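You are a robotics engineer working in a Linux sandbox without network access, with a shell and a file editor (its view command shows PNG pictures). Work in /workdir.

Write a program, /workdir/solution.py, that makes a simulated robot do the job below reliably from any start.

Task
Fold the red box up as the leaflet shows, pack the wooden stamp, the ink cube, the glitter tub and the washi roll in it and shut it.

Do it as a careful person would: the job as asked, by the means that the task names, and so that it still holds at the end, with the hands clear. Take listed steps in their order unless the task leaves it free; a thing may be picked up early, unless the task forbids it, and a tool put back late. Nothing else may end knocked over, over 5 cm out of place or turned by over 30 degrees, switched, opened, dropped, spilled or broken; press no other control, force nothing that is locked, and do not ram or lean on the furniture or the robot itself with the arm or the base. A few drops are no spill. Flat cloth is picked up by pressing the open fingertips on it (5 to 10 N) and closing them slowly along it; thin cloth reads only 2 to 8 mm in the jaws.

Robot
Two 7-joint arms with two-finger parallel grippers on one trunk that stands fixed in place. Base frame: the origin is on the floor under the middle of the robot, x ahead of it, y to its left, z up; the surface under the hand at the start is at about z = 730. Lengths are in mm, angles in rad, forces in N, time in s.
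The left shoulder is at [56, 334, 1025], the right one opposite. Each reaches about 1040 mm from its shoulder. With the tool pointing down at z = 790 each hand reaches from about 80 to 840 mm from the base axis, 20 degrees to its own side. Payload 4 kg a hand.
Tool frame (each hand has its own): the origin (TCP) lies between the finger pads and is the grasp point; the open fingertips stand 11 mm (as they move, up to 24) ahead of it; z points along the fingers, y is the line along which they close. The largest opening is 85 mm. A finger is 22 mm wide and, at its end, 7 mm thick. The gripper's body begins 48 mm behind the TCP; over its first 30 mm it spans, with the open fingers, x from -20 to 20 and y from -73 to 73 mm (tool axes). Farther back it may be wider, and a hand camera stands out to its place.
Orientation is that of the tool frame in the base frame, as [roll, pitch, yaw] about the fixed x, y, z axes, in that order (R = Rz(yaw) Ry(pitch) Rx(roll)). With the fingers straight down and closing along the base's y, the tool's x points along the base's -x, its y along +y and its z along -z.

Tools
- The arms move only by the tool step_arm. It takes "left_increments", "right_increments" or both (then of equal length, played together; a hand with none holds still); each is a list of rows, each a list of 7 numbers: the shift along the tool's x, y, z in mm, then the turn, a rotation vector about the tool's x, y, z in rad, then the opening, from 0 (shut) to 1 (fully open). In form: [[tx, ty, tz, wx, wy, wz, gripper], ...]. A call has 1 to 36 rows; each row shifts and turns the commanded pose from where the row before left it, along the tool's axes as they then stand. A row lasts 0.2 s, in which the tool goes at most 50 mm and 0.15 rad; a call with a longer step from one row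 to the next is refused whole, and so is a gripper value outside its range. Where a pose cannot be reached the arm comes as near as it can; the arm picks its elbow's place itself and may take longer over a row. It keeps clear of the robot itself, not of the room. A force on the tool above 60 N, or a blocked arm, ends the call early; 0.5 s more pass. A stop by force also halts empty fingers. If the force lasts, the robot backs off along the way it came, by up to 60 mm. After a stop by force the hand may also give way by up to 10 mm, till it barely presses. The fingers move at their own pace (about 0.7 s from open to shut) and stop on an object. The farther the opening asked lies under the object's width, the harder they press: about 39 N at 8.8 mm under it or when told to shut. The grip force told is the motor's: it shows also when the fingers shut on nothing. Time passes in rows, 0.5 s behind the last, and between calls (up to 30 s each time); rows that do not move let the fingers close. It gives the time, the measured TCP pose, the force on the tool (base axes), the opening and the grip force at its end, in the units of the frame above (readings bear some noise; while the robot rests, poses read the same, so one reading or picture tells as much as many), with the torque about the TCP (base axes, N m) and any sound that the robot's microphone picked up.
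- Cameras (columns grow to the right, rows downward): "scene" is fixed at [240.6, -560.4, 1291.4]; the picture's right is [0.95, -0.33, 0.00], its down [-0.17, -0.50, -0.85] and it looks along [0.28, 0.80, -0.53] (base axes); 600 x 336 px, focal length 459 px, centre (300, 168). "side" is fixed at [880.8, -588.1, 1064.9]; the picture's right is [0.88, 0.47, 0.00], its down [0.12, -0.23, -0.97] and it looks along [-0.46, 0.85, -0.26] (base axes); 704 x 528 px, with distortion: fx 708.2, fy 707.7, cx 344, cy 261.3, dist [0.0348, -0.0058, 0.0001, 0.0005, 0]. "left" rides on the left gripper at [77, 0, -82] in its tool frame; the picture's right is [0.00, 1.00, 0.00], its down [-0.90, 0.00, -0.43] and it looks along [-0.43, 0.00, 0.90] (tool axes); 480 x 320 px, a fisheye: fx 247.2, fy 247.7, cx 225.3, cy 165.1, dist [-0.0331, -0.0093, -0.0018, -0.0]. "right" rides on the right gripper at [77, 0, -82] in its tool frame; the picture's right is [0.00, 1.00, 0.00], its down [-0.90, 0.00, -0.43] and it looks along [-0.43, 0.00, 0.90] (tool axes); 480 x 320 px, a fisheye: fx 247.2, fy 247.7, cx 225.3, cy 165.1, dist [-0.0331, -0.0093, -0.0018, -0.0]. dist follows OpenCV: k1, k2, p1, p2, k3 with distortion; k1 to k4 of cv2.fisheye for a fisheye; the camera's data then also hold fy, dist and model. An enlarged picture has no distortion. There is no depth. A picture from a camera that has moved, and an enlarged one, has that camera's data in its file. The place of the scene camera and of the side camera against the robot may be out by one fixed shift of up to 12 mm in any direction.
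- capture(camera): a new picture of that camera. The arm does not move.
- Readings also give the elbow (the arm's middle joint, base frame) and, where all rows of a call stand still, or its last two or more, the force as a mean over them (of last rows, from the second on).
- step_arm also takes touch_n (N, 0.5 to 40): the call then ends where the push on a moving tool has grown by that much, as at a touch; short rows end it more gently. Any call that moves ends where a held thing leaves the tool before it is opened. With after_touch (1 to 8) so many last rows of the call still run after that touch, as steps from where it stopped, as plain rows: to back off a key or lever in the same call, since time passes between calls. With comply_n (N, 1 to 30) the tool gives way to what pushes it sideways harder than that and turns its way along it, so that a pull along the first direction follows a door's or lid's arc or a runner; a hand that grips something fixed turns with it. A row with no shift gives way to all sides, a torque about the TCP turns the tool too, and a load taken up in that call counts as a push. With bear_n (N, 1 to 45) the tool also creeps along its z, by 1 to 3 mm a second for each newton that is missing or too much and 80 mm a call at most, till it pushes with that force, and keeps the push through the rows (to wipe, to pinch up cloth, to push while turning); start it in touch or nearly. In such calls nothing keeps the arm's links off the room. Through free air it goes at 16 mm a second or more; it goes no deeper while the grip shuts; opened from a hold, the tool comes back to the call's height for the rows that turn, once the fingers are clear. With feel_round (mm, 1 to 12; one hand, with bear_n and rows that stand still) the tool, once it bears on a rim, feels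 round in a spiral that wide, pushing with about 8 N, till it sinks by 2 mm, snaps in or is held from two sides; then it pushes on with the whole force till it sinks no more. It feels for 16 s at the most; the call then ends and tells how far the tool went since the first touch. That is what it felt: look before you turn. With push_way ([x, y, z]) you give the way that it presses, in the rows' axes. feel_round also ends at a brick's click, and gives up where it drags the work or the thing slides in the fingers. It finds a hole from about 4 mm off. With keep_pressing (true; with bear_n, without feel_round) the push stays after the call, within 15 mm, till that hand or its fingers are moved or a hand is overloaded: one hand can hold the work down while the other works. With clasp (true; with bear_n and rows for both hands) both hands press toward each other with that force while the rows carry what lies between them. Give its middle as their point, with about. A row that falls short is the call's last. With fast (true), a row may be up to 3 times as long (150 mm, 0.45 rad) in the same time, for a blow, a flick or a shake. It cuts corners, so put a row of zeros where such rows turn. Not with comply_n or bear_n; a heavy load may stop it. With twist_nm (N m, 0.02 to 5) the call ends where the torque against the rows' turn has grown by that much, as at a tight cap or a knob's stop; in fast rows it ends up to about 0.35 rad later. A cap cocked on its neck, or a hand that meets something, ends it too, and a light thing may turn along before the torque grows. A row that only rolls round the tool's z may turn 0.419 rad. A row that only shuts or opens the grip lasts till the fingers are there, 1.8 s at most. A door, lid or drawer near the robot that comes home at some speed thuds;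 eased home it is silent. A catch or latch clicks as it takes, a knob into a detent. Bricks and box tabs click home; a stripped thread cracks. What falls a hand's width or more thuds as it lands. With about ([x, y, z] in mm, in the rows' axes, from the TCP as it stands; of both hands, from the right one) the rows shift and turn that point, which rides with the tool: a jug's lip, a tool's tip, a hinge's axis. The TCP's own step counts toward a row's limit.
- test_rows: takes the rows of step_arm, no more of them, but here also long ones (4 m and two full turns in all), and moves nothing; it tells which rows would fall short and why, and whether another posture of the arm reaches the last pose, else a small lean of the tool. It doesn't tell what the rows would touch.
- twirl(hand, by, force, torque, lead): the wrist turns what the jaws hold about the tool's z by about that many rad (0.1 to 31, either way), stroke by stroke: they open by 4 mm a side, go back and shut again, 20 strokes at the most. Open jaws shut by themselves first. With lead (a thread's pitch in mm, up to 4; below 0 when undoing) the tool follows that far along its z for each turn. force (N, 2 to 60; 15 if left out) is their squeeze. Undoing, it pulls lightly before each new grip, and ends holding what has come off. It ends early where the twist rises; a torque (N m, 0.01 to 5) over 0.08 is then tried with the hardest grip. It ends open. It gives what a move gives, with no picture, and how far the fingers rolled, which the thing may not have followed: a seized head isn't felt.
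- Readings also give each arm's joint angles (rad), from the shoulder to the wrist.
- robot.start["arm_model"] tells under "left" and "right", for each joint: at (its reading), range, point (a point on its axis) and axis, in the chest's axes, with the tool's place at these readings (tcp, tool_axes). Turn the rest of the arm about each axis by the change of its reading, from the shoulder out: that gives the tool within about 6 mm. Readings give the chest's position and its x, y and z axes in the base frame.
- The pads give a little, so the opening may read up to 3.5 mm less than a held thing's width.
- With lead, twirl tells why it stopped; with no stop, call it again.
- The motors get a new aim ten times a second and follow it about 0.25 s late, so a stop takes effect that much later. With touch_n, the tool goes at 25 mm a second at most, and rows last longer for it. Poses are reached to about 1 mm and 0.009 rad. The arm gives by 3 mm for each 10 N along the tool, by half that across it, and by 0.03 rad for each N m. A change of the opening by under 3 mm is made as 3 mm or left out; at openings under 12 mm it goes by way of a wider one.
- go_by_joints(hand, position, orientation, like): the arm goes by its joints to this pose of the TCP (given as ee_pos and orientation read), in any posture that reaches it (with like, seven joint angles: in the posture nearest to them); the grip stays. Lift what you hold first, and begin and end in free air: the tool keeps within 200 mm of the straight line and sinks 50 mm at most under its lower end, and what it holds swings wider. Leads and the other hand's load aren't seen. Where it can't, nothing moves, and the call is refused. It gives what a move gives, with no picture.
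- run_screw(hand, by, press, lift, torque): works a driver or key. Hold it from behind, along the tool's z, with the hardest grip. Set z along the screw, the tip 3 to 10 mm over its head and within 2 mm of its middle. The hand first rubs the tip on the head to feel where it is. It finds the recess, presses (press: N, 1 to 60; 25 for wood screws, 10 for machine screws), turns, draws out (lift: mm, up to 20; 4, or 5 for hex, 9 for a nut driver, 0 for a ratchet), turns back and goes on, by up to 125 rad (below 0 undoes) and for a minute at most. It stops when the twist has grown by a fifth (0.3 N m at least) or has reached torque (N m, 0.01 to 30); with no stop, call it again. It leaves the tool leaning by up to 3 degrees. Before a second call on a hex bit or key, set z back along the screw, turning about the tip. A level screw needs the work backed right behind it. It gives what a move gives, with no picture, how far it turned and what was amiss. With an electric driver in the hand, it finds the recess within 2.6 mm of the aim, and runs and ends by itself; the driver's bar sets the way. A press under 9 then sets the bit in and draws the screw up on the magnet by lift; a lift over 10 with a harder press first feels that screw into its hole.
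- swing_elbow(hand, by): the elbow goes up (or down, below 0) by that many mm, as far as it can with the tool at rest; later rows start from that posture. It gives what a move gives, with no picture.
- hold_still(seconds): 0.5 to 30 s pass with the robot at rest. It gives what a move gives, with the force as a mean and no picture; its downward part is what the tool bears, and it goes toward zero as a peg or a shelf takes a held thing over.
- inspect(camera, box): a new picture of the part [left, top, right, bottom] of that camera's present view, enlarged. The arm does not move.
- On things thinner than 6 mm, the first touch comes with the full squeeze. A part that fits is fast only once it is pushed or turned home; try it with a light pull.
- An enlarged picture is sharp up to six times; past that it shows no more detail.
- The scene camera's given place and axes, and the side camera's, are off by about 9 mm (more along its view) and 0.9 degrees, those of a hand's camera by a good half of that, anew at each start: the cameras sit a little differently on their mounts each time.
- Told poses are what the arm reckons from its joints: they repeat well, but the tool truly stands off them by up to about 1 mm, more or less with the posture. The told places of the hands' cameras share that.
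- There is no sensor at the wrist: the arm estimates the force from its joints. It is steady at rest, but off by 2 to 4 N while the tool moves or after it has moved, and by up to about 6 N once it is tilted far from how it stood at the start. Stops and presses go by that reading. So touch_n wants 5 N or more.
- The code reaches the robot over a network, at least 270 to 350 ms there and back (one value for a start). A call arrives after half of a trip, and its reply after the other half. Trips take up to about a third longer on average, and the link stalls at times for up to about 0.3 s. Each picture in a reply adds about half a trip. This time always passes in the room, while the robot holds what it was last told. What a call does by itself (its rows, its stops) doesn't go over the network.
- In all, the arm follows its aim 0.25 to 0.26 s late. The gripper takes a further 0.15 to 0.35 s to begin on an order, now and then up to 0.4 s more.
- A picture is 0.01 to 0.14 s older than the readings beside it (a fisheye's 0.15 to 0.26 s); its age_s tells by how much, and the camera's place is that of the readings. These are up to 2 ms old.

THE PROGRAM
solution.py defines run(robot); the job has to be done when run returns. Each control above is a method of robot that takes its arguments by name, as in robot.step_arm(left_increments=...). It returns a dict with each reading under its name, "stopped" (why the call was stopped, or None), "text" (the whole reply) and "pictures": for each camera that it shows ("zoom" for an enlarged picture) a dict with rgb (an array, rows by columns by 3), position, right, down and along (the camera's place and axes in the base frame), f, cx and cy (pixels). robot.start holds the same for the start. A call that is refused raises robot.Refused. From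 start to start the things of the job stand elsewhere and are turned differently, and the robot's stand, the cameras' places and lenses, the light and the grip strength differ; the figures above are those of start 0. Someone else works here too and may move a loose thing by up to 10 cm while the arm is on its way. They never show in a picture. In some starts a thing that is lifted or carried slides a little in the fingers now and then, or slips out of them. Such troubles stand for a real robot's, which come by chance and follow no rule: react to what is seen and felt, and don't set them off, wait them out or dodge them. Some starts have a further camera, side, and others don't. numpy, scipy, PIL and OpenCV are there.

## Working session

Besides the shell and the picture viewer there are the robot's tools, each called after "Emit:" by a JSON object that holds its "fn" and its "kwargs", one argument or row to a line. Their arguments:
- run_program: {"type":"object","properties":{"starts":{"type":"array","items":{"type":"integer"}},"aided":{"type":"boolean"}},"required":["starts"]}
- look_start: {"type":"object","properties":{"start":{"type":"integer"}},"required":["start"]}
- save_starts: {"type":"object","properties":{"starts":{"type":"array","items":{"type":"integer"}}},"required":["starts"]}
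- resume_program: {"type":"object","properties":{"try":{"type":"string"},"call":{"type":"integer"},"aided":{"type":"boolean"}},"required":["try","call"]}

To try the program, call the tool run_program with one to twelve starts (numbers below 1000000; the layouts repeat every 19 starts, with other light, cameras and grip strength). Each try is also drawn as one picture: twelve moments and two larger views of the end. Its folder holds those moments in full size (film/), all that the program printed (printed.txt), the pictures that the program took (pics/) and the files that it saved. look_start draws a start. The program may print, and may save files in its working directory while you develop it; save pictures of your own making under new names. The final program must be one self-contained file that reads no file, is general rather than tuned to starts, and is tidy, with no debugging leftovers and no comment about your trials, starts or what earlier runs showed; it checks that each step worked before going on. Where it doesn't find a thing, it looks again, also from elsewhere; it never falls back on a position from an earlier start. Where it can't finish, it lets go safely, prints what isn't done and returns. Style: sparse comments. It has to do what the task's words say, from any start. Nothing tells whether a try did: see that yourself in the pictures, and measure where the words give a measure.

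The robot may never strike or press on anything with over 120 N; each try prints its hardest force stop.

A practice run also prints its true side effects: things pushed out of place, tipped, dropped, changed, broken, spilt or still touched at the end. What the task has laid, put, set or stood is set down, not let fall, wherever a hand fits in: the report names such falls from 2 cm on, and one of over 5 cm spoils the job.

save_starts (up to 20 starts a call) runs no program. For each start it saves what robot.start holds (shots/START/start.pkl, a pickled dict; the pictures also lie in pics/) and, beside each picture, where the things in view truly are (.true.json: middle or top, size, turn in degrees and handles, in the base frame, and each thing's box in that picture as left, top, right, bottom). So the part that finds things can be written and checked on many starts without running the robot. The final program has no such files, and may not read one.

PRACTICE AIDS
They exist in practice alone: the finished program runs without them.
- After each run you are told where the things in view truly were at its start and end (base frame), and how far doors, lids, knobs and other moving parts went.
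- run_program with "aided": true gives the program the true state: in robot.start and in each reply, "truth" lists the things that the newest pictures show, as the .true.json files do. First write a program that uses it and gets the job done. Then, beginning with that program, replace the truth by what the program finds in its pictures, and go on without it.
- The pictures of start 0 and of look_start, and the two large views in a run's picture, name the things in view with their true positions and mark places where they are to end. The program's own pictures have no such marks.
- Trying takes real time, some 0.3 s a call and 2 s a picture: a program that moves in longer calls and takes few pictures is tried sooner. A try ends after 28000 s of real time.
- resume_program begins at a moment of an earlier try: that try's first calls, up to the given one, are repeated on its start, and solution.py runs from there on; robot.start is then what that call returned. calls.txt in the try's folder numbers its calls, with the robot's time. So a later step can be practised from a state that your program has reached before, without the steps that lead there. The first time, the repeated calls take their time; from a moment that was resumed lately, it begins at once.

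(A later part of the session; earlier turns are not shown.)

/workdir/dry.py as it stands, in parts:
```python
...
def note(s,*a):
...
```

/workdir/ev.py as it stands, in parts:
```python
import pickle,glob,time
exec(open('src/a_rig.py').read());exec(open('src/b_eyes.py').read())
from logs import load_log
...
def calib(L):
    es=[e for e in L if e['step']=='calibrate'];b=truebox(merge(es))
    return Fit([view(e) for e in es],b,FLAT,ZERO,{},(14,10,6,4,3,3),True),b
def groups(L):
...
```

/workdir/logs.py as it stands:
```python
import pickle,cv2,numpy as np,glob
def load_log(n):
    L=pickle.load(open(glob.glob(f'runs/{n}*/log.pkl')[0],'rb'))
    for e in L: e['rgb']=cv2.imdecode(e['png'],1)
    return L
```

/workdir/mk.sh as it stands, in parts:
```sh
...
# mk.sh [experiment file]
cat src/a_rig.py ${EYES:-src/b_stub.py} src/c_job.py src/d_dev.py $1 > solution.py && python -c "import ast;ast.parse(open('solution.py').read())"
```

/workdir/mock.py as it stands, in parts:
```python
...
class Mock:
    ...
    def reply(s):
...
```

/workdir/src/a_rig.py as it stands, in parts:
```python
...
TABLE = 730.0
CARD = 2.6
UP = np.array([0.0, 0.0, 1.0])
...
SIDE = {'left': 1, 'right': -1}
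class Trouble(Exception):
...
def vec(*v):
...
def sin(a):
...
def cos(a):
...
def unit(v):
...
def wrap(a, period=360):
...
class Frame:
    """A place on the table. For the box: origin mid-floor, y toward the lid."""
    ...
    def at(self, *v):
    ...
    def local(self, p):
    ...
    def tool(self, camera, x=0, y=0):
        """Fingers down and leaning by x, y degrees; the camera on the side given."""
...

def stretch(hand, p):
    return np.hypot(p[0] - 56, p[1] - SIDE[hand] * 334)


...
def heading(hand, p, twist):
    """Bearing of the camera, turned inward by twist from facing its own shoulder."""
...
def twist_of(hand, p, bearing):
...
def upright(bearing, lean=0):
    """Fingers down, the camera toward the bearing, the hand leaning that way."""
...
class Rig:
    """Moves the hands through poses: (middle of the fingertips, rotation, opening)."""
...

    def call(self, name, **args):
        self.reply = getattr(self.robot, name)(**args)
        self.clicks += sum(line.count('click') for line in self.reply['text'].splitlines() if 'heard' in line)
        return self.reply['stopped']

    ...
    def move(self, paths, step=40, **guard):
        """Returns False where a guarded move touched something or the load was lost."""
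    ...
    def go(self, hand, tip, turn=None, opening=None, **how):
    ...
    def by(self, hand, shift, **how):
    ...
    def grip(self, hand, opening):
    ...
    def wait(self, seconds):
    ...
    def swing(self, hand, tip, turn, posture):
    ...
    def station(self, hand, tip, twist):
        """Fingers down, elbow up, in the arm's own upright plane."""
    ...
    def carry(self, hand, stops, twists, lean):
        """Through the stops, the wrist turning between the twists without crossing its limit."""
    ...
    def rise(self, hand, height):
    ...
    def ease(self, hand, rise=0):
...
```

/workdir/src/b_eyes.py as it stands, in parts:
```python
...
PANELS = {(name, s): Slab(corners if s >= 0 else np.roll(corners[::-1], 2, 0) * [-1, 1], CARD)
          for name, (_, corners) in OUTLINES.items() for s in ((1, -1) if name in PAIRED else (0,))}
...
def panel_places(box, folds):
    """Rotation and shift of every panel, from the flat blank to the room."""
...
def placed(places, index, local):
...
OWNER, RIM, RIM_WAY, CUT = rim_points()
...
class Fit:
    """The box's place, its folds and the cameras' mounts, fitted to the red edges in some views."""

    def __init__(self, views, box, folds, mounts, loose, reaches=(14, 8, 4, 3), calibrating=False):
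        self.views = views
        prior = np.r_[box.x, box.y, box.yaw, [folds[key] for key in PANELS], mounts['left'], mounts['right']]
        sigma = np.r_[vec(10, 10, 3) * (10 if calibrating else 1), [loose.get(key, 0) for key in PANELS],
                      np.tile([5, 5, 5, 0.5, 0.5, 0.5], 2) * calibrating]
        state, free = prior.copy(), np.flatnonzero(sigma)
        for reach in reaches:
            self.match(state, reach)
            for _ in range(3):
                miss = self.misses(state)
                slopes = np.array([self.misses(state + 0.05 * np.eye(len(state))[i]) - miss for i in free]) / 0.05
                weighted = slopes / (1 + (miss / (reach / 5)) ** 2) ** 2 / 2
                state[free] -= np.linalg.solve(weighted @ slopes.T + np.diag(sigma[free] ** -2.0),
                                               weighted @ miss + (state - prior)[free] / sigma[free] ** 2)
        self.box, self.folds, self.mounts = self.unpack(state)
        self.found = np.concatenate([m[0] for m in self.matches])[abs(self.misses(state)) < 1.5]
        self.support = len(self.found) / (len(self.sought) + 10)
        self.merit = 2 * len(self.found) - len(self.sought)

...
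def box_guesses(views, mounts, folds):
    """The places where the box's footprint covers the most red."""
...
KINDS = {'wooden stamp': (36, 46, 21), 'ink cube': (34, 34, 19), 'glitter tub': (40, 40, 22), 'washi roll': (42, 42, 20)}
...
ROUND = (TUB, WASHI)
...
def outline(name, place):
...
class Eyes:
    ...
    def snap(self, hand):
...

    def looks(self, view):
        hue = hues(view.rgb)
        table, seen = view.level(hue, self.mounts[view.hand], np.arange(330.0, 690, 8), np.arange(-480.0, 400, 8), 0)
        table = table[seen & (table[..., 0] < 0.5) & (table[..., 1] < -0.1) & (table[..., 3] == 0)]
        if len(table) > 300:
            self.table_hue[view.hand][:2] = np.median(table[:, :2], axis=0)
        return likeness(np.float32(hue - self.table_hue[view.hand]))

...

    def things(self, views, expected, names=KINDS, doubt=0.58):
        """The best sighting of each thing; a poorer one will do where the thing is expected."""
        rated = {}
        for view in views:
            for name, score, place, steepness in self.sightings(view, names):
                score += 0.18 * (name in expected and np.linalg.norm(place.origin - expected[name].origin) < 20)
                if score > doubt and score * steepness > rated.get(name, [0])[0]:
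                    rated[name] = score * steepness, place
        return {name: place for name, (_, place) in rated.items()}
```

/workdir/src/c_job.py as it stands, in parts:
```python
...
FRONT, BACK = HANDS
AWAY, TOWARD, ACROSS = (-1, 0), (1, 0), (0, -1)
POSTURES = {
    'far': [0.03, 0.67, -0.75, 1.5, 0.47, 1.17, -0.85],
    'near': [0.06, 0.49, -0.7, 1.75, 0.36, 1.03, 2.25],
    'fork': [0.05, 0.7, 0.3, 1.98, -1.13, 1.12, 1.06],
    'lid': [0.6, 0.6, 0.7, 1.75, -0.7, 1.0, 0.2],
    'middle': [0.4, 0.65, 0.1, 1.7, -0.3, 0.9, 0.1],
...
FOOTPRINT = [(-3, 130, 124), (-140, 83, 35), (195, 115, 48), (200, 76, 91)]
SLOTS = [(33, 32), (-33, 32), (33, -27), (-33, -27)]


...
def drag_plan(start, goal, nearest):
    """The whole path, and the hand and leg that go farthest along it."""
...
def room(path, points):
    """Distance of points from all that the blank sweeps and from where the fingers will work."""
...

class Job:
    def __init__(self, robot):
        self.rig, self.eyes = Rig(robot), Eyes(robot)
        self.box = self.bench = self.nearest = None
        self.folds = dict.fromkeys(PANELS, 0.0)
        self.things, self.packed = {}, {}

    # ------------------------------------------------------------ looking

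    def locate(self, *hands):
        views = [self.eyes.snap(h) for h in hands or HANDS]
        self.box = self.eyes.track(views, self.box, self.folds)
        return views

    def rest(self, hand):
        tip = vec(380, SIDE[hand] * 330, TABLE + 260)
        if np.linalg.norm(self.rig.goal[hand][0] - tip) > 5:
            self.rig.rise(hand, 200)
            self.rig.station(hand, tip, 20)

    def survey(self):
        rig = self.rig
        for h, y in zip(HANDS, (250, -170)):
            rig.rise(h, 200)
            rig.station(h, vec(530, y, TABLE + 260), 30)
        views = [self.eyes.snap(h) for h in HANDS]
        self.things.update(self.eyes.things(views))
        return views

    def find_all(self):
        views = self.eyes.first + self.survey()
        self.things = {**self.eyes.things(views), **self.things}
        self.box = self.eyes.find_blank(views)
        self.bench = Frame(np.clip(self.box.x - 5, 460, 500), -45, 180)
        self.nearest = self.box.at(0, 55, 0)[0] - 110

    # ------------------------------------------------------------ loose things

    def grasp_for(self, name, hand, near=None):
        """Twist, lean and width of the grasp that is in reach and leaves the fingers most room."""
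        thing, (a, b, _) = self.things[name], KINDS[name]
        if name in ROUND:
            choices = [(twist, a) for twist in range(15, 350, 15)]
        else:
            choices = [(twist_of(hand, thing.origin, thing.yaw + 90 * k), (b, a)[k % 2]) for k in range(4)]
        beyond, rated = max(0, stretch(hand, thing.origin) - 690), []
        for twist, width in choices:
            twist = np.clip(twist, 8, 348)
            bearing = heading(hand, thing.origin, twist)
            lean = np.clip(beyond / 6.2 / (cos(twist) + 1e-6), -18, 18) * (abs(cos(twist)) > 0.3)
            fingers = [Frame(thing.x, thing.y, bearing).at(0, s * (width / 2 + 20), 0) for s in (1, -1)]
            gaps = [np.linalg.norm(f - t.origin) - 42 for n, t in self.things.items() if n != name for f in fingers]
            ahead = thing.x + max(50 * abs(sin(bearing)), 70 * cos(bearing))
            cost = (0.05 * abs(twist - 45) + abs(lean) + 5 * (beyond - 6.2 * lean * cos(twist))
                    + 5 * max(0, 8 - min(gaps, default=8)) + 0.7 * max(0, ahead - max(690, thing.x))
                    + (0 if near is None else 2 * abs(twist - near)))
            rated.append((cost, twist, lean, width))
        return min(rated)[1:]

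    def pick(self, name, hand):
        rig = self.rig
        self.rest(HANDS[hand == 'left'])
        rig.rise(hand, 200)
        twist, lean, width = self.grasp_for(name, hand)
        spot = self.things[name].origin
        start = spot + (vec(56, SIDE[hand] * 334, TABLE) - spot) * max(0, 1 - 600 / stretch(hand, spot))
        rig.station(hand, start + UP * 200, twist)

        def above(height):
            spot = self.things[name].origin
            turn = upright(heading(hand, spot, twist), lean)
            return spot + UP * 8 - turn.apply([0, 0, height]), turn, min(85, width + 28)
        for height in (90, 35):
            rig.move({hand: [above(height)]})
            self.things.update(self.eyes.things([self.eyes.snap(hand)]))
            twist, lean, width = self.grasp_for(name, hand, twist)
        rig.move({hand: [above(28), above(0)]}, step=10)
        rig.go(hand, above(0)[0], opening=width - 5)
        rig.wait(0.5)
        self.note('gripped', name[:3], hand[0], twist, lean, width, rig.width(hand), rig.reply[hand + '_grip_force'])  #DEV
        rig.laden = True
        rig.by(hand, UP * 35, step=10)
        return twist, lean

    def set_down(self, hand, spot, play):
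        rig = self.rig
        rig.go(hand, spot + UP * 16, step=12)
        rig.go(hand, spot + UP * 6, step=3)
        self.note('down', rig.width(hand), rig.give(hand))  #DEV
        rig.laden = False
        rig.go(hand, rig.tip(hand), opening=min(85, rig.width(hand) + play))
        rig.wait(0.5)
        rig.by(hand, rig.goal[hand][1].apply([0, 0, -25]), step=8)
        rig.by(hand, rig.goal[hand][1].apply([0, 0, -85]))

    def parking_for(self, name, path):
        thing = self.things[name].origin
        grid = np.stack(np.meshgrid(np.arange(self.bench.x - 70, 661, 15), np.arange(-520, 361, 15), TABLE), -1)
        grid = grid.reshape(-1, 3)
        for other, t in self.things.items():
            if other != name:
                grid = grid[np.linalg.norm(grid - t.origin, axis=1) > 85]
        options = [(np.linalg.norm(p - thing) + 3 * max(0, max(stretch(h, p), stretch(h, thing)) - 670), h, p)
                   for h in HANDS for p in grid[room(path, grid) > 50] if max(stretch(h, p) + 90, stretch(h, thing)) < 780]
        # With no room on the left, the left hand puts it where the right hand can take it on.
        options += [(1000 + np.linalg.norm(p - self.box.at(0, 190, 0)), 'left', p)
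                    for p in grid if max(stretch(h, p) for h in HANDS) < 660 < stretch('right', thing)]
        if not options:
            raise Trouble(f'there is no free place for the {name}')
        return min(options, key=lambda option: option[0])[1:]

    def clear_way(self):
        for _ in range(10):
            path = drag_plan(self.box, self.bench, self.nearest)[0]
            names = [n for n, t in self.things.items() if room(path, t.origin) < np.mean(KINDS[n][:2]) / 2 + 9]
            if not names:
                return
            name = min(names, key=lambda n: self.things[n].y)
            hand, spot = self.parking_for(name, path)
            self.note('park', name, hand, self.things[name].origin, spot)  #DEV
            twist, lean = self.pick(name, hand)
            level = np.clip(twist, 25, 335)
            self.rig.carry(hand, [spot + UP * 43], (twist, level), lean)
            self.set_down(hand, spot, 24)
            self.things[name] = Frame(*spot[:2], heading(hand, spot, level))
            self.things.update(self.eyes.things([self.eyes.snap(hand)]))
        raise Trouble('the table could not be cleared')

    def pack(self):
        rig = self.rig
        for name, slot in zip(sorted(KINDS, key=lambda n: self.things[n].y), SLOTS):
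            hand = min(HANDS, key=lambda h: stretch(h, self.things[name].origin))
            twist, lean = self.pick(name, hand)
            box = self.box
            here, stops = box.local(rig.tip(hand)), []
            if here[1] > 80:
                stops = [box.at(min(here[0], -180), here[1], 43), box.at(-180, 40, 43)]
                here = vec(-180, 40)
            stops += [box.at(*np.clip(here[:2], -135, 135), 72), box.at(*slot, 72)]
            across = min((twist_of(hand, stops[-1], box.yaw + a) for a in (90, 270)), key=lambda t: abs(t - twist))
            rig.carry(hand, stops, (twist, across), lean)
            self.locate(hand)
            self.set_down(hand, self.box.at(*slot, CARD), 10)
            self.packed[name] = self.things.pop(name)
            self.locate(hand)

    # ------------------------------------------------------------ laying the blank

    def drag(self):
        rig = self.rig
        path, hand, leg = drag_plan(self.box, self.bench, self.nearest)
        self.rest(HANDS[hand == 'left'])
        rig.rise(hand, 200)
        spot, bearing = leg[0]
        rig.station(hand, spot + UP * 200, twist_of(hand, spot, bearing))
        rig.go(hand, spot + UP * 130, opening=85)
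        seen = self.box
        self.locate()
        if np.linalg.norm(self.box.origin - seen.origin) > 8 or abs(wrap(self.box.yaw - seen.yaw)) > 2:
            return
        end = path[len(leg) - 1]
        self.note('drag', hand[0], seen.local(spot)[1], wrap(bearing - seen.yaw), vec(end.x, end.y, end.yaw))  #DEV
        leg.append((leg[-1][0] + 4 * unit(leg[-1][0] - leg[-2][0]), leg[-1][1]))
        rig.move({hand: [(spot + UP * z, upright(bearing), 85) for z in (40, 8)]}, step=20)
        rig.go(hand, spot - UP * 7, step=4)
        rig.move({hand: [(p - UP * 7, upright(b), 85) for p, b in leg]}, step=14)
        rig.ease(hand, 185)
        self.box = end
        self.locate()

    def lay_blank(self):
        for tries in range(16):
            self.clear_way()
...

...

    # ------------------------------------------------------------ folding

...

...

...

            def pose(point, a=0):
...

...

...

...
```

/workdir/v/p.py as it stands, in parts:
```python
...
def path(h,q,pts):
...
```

```bash
cd /workdir && cat runs/046_start6/printed.txt | cut -c1-1500; grep -n -i "click" runs/046_start6/calls.txt | head; head -5 runs/046_start6/calls.txt; wc -l runs/046_start6/calls.txt; grep -h -o "gripped[^|]*" runs/04[46]_*/printed.txt | cut -c1-60 | head -50
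```

```text
== find_all t=0 box(402,251,143) 
== lay_blank t=31 | park ink cube left [547,14,730] [660,50,730] | gripped ink l 79.1 0.0 34 34.1 24.9 | down 34.1 [0,0,2] | park washi roll left [578,97,730] [645,140,730] | gripped was l 45 0.0 42 40.3 18.6 | down 40.3 [0,0,2] | park wooden stamp left [579,233,730] [630,305,730] | gripped woo l 16.9 0.0 46 45.9 24.7 | down 45.9 [1,0,6] | drag l -147.0 90.0 [460,-45,180] box(455,-40,177) | drag r 272.0 90.0 [460,-45,180] box(458,-44,180) 
== calibrate t=164 
== fold_sides t=233 | pry -4.4 7.9 Rs=14 box(464,-47,179) Rs=138 Rfe=-8 Rbe=-8 Rs=83 Rfe=-1 Rbe=-1 | pry -0.8 9.4 Ls=22 Ls=139 Lbe=-8 Lfe=-8 Ls=83 Lbe=-1 Lfe=-1 
== fold_ears t=315 Rbe=152 Rs=79 Rbe=91 Lbe=149 Ls=78 Lbe=88 Rfe=148 Rfe=89 box(468,-46,180) Lfe=146 Lfe=86 
== fold_front t=424 | pry -3.5 10.9 IW=8 WT=8 IW=72 IW=127 FW=6 Lfe=90 IW=112 FW=91 Ls=82 Rs=82 | pinch 21.1 [-47,-63,39] 0 !heard: click, click IW=99 WT=82 Rs=89 Ls=89 | lock 9.6 2 
== fold_back t=503 BW=90 Lbe=90 box(469,-118,180) Lbe=88 box(469,-63,180) 
== fold_lid t=559 BW=42 | pry -0.5 6.5 Rw=13 box(473,-64,181) Rw=152 Rw=91 | pry 0.3 8.6 Lw=18 Lw=155 Lw=93 | pry -1.8 10.2 flap=10 flap=6 box(473,-47,180) 
== pack t=688 | gripped ink l 79.2 0.0 34 34.1 27.6 | down 34.1 [0,0,2] | gripped was l 45 0.0 42 40.3 18.6 | down 40.3 [0,0,3] | gripped gli l 15 0.0 40 40.0 20.8 | down 40.0 [0,0,3] | gripped woo l 24.9 0.0 46 45.9 27.3 | down 45.9 [0,-1,9] 
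== shut_lid t=831 BW=87 Rfe=91 lid=60 BW=90 Lbe=90 lid=81 flap=13 BW=86 Rbe=89 box(475,-52,180) lid=58 flap=-24 Rw=89 Lw=91 BW=73 box(474,-46,180) lid=55 box(475,31,180) 
end t=918
1 16.1 s go_by_joints
2 31.3 s go_by_joints
3 31.6 s capture
4 32.0 s capture
5 34.9 s go_by_joints
434 runs/046_start6/calls.txt
gripped ink r 13.6 0.0 34 34.0 18.7 
gripped woo r 59.4 0.0 36 36.0 19.2 
gripped was r 45 0.0 42 40.8 12.0 
gripped was r 45 0.0 42 40.0 9.0 
gripped woo r 59.8 0.0 36 36.0 18.7 
gripped ink r 25.4 0.0 34 34.0 18.6 
gripped gli l 45 0.0 40 39.6 18.1 
gripped woo r 10.3 0.0 46 46.0 17.6 
gripped gli l 45 0.0 40 40.0 17.6 
gripped woo r 24.5 0.0 46 46.0 17.3 
gripped ink l 342.4 0.0 34 34.1 17.3 
gripped was l 45 0.0 42 40.0 9.1 
gripped gli l 45 0.0 40 40.0 17.3 
gripped woo r 47.5 0.0 36 36.1 20.3 
gripped was l 45 0.0 42 40.3 7.5 
gripped ink l 74.2 0.0 34 34.0 18.1 
gripped woo r 8.0 0.0 36 35.9 18.2 
gripped woo r 26.4 0.0 36 35.9 18.8 
gripped ink l 74.2 0.0 34 34.0 17.9 
gripped was l 45 0.0 42 40.5 11.6 
gripped gli l 45 0.0 40 39.5 18.9 
gripped gli l 45 0.0 40 39.1 17.5 
gripped ink l 56.2 0.0 34 34.0 22.1 
gripped was l 45 0.0 42 40.5 11.4 
gripped woo l 24.4 0.0 36 35.9 18.9 
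gripped ink l 55.6 0.0 34 34.0 21.6 
gripped was l 45 0.0 42 40.0 11.7 
gripped gli l 45 0.0 40 40.0 17.3 
gripped woo r 8.0 0.0 36 36.0 17.3 
gripped ink r 8.0 0.0 34 33.9 17.3 
gripped was r 45 0.0 42 40.0 9.6 
gripped gli r 45 0.0 40 39.1 17.3 
gripped was r 45 0.0 42 39.7 9.4 
gripped gli r 45 0.0 40 39.1 20.4 
gripped ink r 25.2 0.0 34 33.9 17.7 
gripped woo r 25.3 0.0 36 36.0 17.3 !stopped in row 22 (righ
gripped ink l 79.1 0.0 34 34.1 24.9 
gripped was l 45 0.0 42 40.3 18.6 
gripped woo l 16.9 0.0 46 45.9 24.7 
gripped ink l 79.2 0.0 34 34.1 27.6 
gripped was l 45 0.0 42 40.3 18.6 
gripped gli l 15 0.0 40 40.0 20.8 
gripped woo l 24.9 0.0 46 45.9 27.3 
gripped woo r 47.5 0.0 36 36.1 20.3 
gripped was l 45 0.0 42 40.3 9.3 
```

```bash
cd /workdir && awk '$2>470 && $2<510' runs/046_start6/calls.txt; grep -n "fold_front" -A1 runs/046_start14/printed.txt | cut -c1-400; python - <<'EOF'
import pickle,sys
sys.path.insert(0,'.')
from logs import load_log
L=load_log('046_start6')
for e in L:
    if e['step']=='fold_back':
        for n in ('red box','red box wall top','red box inner wall','red box front wall','red box lid flap'): print(e['truth'].get(n))
        break
EOF
```

```text
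214 470.4 s step_arm
215 472.3 s hold_still
216 474.8 s step_arm
217 476.7 s step_arm
218 478.8 s step_arm
219 481.2 s step_arm
220 482.7 s step_arm
221 484.4 s step_arm
222 486.6 s step_arm
223 487.6 s step_arm
224 487.9 s capture
225 488.4 s capture
226 492.5 s hold_still
227 494.1 s step_arm
228 495.3 s step_arm
229 497.0 s step_arm
230 499.4 s step_arm
231 501.1 s step_arm
232 502.8 s step_arm
233 503.1 s capture
234 503.5 s capture
235 505.3 s step_arm
7:== fold_front t=468 | pry -3.6 10.4 IW=7 WT=7 IW=73 IW=127 FW=5 Lfe=90 WT=17 IW=115 FW=90 Ls=84 Rs=84 Rfe=90 | pinch 18.4 [-45,-63,26] 0 !heard: click, click IW=97 WT=83 Rs=89 Ls=89 | lock 9.7 2 
8-== fold_back t=545 BW=90 Lbe=90 box(471,-118,180) Lbe=87 box(470,-64,180) 
{'name': 'red box', 'centre': [469.0, -46.0, 732.0], 'size': [163.0, 143.0, 3.0], 'yaw': -180.0, 'tilt': 0, 'foot_top_z': [730.0, 733.0]}
{'name': 'red box wall top', 'centre': [469.0, 23.0, 780.0], 'moves': 'turns', 'axis': [1.0, 0.0, 0.0], 'pivot': [469.0, 26.0, 779.0], 'now': 81.0, 'shut_open': [90.0, 0.0]}
{'name': 'red box inner wall', 'centre': [469.0, 19.0, 757.0], 'handles': [[469.0, 19.0, 741.0]], 'moves': 'turns', 'axis': [1.0, 0.0, 0.0], 'pivot': [469.0, 20.0, 781.0], 'now': 98.0, 'shut_open': [90.0, 0.0]}
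{'name': 'red box front wall', 'centre': [469.0, 26.0, 756.0], 'moves': 'turns', 'axis': [1.0, 0.0, 0.0], 'pivot': [469.0, 26.0, 731.0], 'now': 89.5, 'shut_open': [90.0, 0.0]}
None
```

```bash
cd /workdir && cp src/c_job.py old/c_job_stub.py && cp src/d_dev.py old/d_dev_stub.py && python - <<'EOF'
s=open('src/a_rig.py').read()
s=s.replace('''    def call(self, name, **args):''','''    def holds(self, hand):
        return self.width(hand) > self.goal[hand][2] + 1.5

    def call(self, name, **args):''')
s=s.replace('''def stretch(hand, p):''','''def clearance(tip, turn, opening, points, load=11):
    """Room between the points and a hand, with all that it sweeps on its way in."""
    x, y, z = turn.inv().apply(points - tip).T
    ahead = np.interp(-z, [44, 46, 78, 80, 98, 100], [load, 20, 20, 40, 40, 105])
    aside = np.interp(-z, [0, 44, 46, 75], [*(opening / 2 + vec(8, 13, 33)), 75])
    return np.max([x - ahead, -x - np.minimum(ahead, 56), abs(y) - aside], axis=0).min()


def stretch(hand, p):''')
open('src/a_rig.py','w').write(s)

s=open('src/b_eyes.py').read()
s=s.replace('''    def __init__(self, views, box, folds, mounts, loose, reaches=(14, 8, 4, 3), calibrating=False):''','''    def __init__(self, views, box, folds, mounts, loose, calibrating=False):''')
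s=s.replace('''        for reach in reaches:
''','''        for reach in (14, 10, 6, 4, 3, 3) if calibrating else (14, 8, 4, 3):
''')
s=s.replace('''    def looks(self, view):''','''    def box(self, views, place, shapes, loose, calibrating=False):
        """The best fit of any of the shapes, near the place or else anywhere; None if there is no good one."""
        def best(starts):
            return max((Fit(views, *start, self.mounts, loose, calibrating) for start in starts), key=lambda f: f.merit)
        starts = [(place, folds) for folds in shapes if place]
        fit = best(starts) if starts else None
        if not fit or fit.support < 0.72:
            fit = best(starts + [(guess, folds) for folds in shapes for guess in box_guesses(views, self.mounts, folds)])
        if fit.support < 0.55 or len(fit.found) < 60:
            return None
        self.mounts = fit.mounts
        return fit

    def looks(self, view):''')
s=s.replace('''    def things(self, views, expected, names=KINDS, doubt=0.58):''','''    def things(self, views, expected, names, doubt):''')
open('src/b_eyes.py','w').write(s)
s=open('ev.py').read().replace(",{},(14,10,6,4,3,3),True)",",{},True)");open('ev.py','w').write(s)

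s=open('src/c_job.py').read()
head=s[:s.index('class Job:')]
head=head.replace('''SLOTS = [(33, 32), (-33, 32), (33, -27), (-33, -27)]
''','''SLOTS = [(33, 32, 90), (-33, 32, 90), (33, -27, 90), (-33, -27, 90)]
SLOTS += sorted(itertools.product(range(-55, 56, 5), range(-40, 48, 5), (90, 0)), key=lambda s: -np.hypot(*s[:2]))
# Twist of the wrists, shift to the left, height, and the least score at which a thing counts as seen.
LOOKOUTS = [(30, 0, 260, 0.58), (200, 0, 260, 0.58), (30, -150, 210, 0.52), (200, -150, 210, 0.5),
            (110, 60, 210, 0.45), (290, -80, 210, 0.42)]
FLOOR, FRONT_WALL, WALL_TOP, INNER_WALL, BACK_WALL, LID, FLAP = (key for key in PANELS if key[1] == 0)
''')
body='''class Job:
    def __init__(self, robot):
        self.rig = Rig(robot)
        self.eyes = Eyes(self.rig)
        self.box = self.bench = self.nearest = self.found_anew = None
        self.folds, self.locked = dict.fromkeys(PANELS, 0.0), set()
        self.things = {}

    # ------------------------------------------------------------ looking

    def look(self):
        return [self.eyes.snap(h) for h in HANDS]

    def locate(self, *changes):
        """Finds the box again, with whichever of the changes to its folds fits the pictures best."""
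        rig, shapes = self.rig, [{**self.folds, **change} for change in changes or [{}]]
        loose = {key: 4 for key, angle in self.folds.items() if angle > 3 and key not in self.locked}
        loose.update({key: 10 for change in changes for key in change})
        free = {h: [pose] for h, pose in rig.goal.items() if pose[0][2] > TABLE + 55}
        for lift in (0, 50, 110):
            rig.move({h: [(tip + UP * lift, turn, opening)] for h, [(tip, turn, opening)] in free.items() if lift})
            views = self.look()
            rig.move(free if lift else {})
            fit = self.eyes.box(views, self.box, shapes, loose)
            if fit:
                self.box, self.folds = fit.box, fit.folds
                return views
        raise Trouble('the box was not found again')

    def stays(self, key, angle):
        """Whether a creased panel has stayed near that angle."""
        self.locate(*({key: a} for a in (angle, angle - 20, 45, 25, 6)))
        return self.folds[key] > angle - 6.5

    def notice(self, views, names=KINDS, doubt=0.62):
        seen = self.eyes.things(views, self.things, names, doubt)
        self.things.update(seen)
        return set(seen)

    def rest(self, hand):
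        tip = vec(380, SIDE[hand] * 330, TABLE + 260)
        if np.linalg.norm(self.rig.goal[hand][0] - tip) > 5:
            self.rig.rise(hand, 200)
            self.rig.station(hand, tip, 20)

    def survey(self, twist, shift, height):
        rig = self.rig
        for h in sorted(HANDS, key=lambda h: SIDE[h] * rig.goal[h][0][1]):
            rig.rise(h, 200)
            rig.station(h, vec(530, 40 + SIDE[h] * 210 + shift, TABLE + height), twist)
        return self.look()

    def search(self, names):
        for *lookout, doubt in LOOKOUTS:
            if names:
                names = set(names) - self.notice(self.survey(*lookout), names, doubt)
        if names:
            raise Trouble('not found: the ' + ', the '.join(names))

    def find_all(self):
        views = self.look() + self.survey(*LOOKOUTS[0][:3])
        for *lookout, _ in LOOKOUTS[1:]:
            views += self.survey(*lookout)
            fit = self.eyes.box(views, None, [self.folds], {}, calibrating=True)
            if fit:
                break
        else:
            raise Trouble('the box was not found')
        self.box = fit.box
        self.bench = Frame(np.clip(self.box.x - 5, 460, 500), -45, 180)
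        self.nearest = self.box.at(0, 55, 0)[0] - 110
        self.search(set(KINDS) - self.notice(views))

    # ------------------------------------------------------------ loose things

    def obstacles(self, name):
        """Points on whatever stands up from the table, but for the named thing."""
        rim = placed(panel_places(self.box, self.folds), ..., RIM)
        others = [outline(n, place) + UP * 22 for n, place in self.things.items() if n != name]
        return np.vstack([rim[rim[:, 2] > TABLE + 10], *others])

    def grasp_for(self, name, hand, near=None):
        """Twist, lean and width of the grasp that is in reach and leaves the fingers most room."""
        thing, (a, b, _), points = self.things[name], KINDS[name], self.obstacles(name)
        if name in ROUND:
            choices = [(twist, a) for twist in range(15, 350, 15)]
        else:
            choices = [(twist_of(hand, thing.origin, thing.yaw + 90 * k), (b, a)[k % 2]) for k in range(4)]
        beyond, rated = max(0, stretch(hand, thing.origin) - 690), []
        for twist, width in choices:
            twist = np.clip(twist, 8, 348)
            bearing = heading(hand, thing.origin, twist)
            lean = np.clip(beyond / 6.2 / (cos(twist) + 1e-6), -18, 18) * (abs(cos(twist)) > 0.3)
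            gap = clearance(thing.origin + UP * 8, upright(bearing, lean), width + 28, points)
            ahead = thing.x + max(50 * abs(sin(bearing)), 70 * cos(bearing))
            cost = (0.05 * abs(twist - 45) + abs(lean) + 5 * (beyond - 6.2 * lean * cos(twist))
                    + 3 * max(0, 12 - gap) + 20 * max(0, 3 - gap) + 0.7 * max(0, ahead - max(690, thing.x))
                    + (0 if near is None else 2 * abs(twist - near)))
            rated.append((cost, twist, lean, width))
        return min(rated)[1:]

    def pick(self, name, hand):
        """Returns the wrist's twist and lean with the thing lifted, or None."""
        rig = self.rig
        self.rest(HANDS[hand == 'left'])
        rig.rise(hand, 200)
        twist, lean, width = self.grasp_for(name, hand)
        spot, seen = self.things[name].origin, {self.found_anew}
        start = spot + (vec(56, SIDE[hand] * 334, TABLE) - spot) * max(0, 1 - 600 / stretch(hand, spot))
        rig.station(hand, start + UP * 200, twist)

        def above(height):
            place = self.things[name].origin
            turn = upright(heading(hand, place, twist), lean)
            return place + UP * 8 - turn.apply([0, 0, height]), turn, width + 28
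        for height in (90, 40):
            rig.move({hand: [above(height)]})
            seen |= self.notice([self.eyes.snap(hand)], doubt=0.56)
            if np.linalg.norm(self.things[name].origin - spot) > 25:
                return None
            twist, lean, width = self.grasp_for(name, hand, twist)
        if name not in seen:
            return None
        rig.move({hand: [above(30)]}, step=10)
        if rig.move({hand: [above(0)]}, step=5, touch_n=12):
            for opening in (width - 5, width - 13, 15):
                rig.go(hand, above(0)[0], opening=opening)
                rig.wait(0.5)
                rig.laden = rig.holds(hand)
                if rig.laden:
                    break
        self.note('gripped', name[:3], hand[0], twist, lean, width, rig.width(hand), rig.reply[hand + '_grip_force'])  #DEV
        if rig.laden and rig.by(hand, UP * 35, step=10):
            return twist, lean
        rig.laden = False
        rig.grip(hand, width + 28)
        return None

    def fetch(self, name, hand):
        """As pick; a thing that wasn't there to be taken is looked for."""
        held = self.pick(name, hand)
        self.found_anew = None if held else name
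        if not held:
            self.search([name])
        return held

    def set_down(self, name, hand, spot, play):
        """Sets the thing down and sees it stand there; one that slipped out on the way is looked for."""
        rig = self.rig
        if rig.holds(hand):
            rig.go(hand, spot + UP * 6, step=5, touch_n=9)
        self.note('down', rig.width(hand), rig.tip(hand) - spot)  #DEV
        rig.laden, arrived = False, rig.holds(hand)
        if arrived:
            rig.go(hand, rig.tip(hand), opening=min(85, rig.width(hand) + play))
            rig.wait(0.5)
            x, y, _ = rig.goal[hand][1].apply([1, 0, 0])
            turned = 90 * (abs(rig.goal[hand][2] - play - KINDS[name][0]) < 5)
            self.things[name] = Frame(*spot[:2], np.degrees(np.arctan2(y, x)) + turned)
            rig.by(hand, rig.goal[hand][1].apply([0, 0, -25]), step=8)
            rig.by(hand, rig.goal[hand][1].apply([0, 0, -85]))
        if not (arrived and self.notice([self.eyes.snap(hand)], [name], 0.48)):
            rig.rise(hand, 200)
            rig.grip(hand, 85)
            self.search([name])

    def parking_for(self, name, path):
        thing = self.things[name].origin
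        grid = np.stack(np.meshgrid(np.arange(self.bench.x - 70, 661, 15), np.arange(-520, 361, 15), TABLE), -1)
        grid = grid.reshape(-1, 3)
        for other, t in self.things.items():
            if other != name:
                grid = grid[np.linalg.norm(grid - t.origin, axis=1) > 85]
        options = [(np.linalg.norm(p - thing) + 3 * max(0, max(stretch(h, p), stretch(h, thing)) - 670), h, p)
                   for h in HANDS for p in grid[room(path, grid) > 50] if max(stretch(h, p) + 90, stretch(h, thing)) < 780]
        # With no room on the left, the left hand puts it where the right hand can take it on.
        options += [(1000 + np.linalg.norm(p - self.box.at(0, 190, 0)), 'left', p)
                    for p in grid if max(stretch(h, p) for h in HANDS) < 660 < stretch('right', thing)]
        if not options:
            raise Trouble(f'there is no free place for the {name}')
        return min(options, key=lambda option: option[0])[1:]

    def in_the_way(self, path):
        return [n for n, t in self.things.items() if room(path, t.origin) < np.mean(KINDS[n][:2]) / 2 + 9]

    def clear_way(self):
        for _ in range(14):
            path = drag_plan(self.box, self.bench, self.nearest)[0]
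            name = min(self.in_the_way(path), key=lambda n: self.things[n].y, default=None)
            if not name:
                return
            hand, spot = self.parking_for(name, path)
            self.note('park', name, hand, self.things[name].origin, spot)  #DEV
            held = self.fetch(name, hand)
            if held:
                twist, lean = held
                self.rig.carry(hand, [spot + UP * 43], (twist, np.clip(twist, 25, 335)), lean)
                self.set_down(name, hand, spot, 24)
        raise Trouble('the table could not be cleared')

    def put_in(self, name, hand, twist, lean):
        rig, box, points = self.rig, self.box, self.obstacles(name)
        *slot, bearing = max(SLOTS, key=lambda s: min(1, clearance(
            box.at(*s[:2], 9), upright(box.yaw + s[2]), rig.width(hand) + 10, points, max(KINDS[name]) / 2)))

        def across():
            twists = [twist_of(hand, self.box.at(*slot, 0), self.box.yaw + bearing + a) for a in (0, 180)]
            return min(twists, key=lambda t: abs(t - twist))
        here, stops = box.local(rig.tip(hand)), []
        if here[1] > 80:
            side = 180 if here[0] > 100 else -180
            stops = [box.at(max(side, here[0], key=abs), here[1], 43), box.at(side, 40, 43)]
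            here = vec(side, 40)
        stops += [box.at(*np.clip(here[:2], -135, 135), 72), box.at(*slot, 72)]
        if rig.carry(hand, stops, (twist, across()), lean):
            twist = across()
            self.locate()
            rig.carry(hand, [self.box.at(*slot, 72)], (twist, across()), lean)
        self.set_down(name, hand, self.box.at(*slot, CARD), 10)

    def pack(self):
        for _ in range(12):
            out = [n for n, t in self.things.items() if (abs(self.box.local(t.origin)[:2]) > [72, 62]).any()]
            if not out:
                return
            name = min(out, key=lambda n: self.things[n].y)
            hand = min(HANDS, key=lambda h: stretch(h, self.things[name].origin))
            held = self.fetch(name, hand)
            if held:
                self.put_in(name, hand, *held)
            self.locate()
        raise Trouble('not packed: the ' + ', the '.join(out))

    # ------------------------------------------------------------ laying the blank

    def drag(self):
        rig = self.rig
        path, hand, leg = drag_plan(self.box, self.bench, self.nearest)
        self.rest(HANDS[hand == 'left'])
        rig.rise(hand, 200)
        spot, bearing = leg[0]
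        rig.station(hand, spot + UP * 200, twist_of(hand, spot, bearing))
        rig.go(hand, spot + UP * 130, opening=85)
        seen = self.box
        self.notice(self.locate())
        if (np.linalg.norm(self.box.origin - seen.origin) > 8 or abs(wrap(self.box.yaw - seen.yaw)) > 2
                or self.in_the_way(path)):
            return
        end = path[len(leg) - 1]
        self.note('drag', hand[0], seen.local(spot)[1], wrap(bearing - seen.yaw), vec(end.x, end.y, end.yaw))  #DEV
        leg.append((leg[-1][0] + 4 * unit(leg[-1][0] - leg[-2][0]), leg[-1][1]))
        rig.move({hand: [(spot + UP * z, upright(bearing), 85) for z in (40, 8)]}, step=20)
        rig.go(hand, spot - UP * 7, step=4)
        rig.move({hand: [(p - UP * 7, upright(b), 85) for p, b in leg]}, step=14)
        rig.ease(hand, 185)
        self.box = end
        self.locate()

    def lay_blank(self):
        for tries in range(20):
            self.clear_way()
            slack = 1 + tries / 10
            if (np.linalg.norm(self.box.origin - self.bench.origin) < 10 * slack
                    and abs(wrap(self.box.yaw - self.bench.yaw)) < 2.5 * slack):
                return
            self.drag()
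        raise Trouble('the blank could not be laid straight')

    def calibrate(self):
        """Views of the flat blank from all sides tell how the cameras sit on their mounts."""
        rig, views = self.rig, []
        for twists in ((310, 310), (215, 195), (45, 45)):
            for h in sorted(HANDS, key=lambda h: SIDE[h] * (rig.goal[h][0][1] + 100)):
                rig.rise(h, 200)
                rig.station(h, self.box.at(0, 55 - SIDE[h] * 145, 200), twists[h == BACK])
            views += self.look()
        rig.swing(FRONT, self.box.at(-60, -100, 180), self.box.tool(AWAY), POSTURES['far'])
        rig.swing(BACK, self.box.at(80, 120, 180), self.box.tool(TOWARD), POSTURES['near'])
        rig.move({FRONT: [(self.box.at(-60, -60, 120), self.box.tool(AWAY), 0)],
                  BACK: [(self.box.at(148, 100, 120), self.box.tool(TOWARD), 0)]})
        fit = self.eyes.box(views + self.look(), self.box, [self.folds], {}, calibrating=True)
        return fit and fit.support > 0.75

    def prepare(self):
        for _ in range(3):
            self.lay_blank()
            laid, calibrated = self.box, self.calibrate()
            self.notice(self.locate())
            if calibrated and np.linalg.norm(self.box.origin - laid.origin) < 20 and not self.in_the_way([self.box]):
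                return
        raise Trouble('the blank does not lie still')

'''
fold=s[s.index("    # ------------------------------------------------------------ folding"):]
open('src/c_job.py','w').write(head+body+fold)
EOF
grep -n "def crease" src/c_job.py
```

```text
427:    def crease(self, hand, edge, out, turn, length, angle, leaning=None):
```

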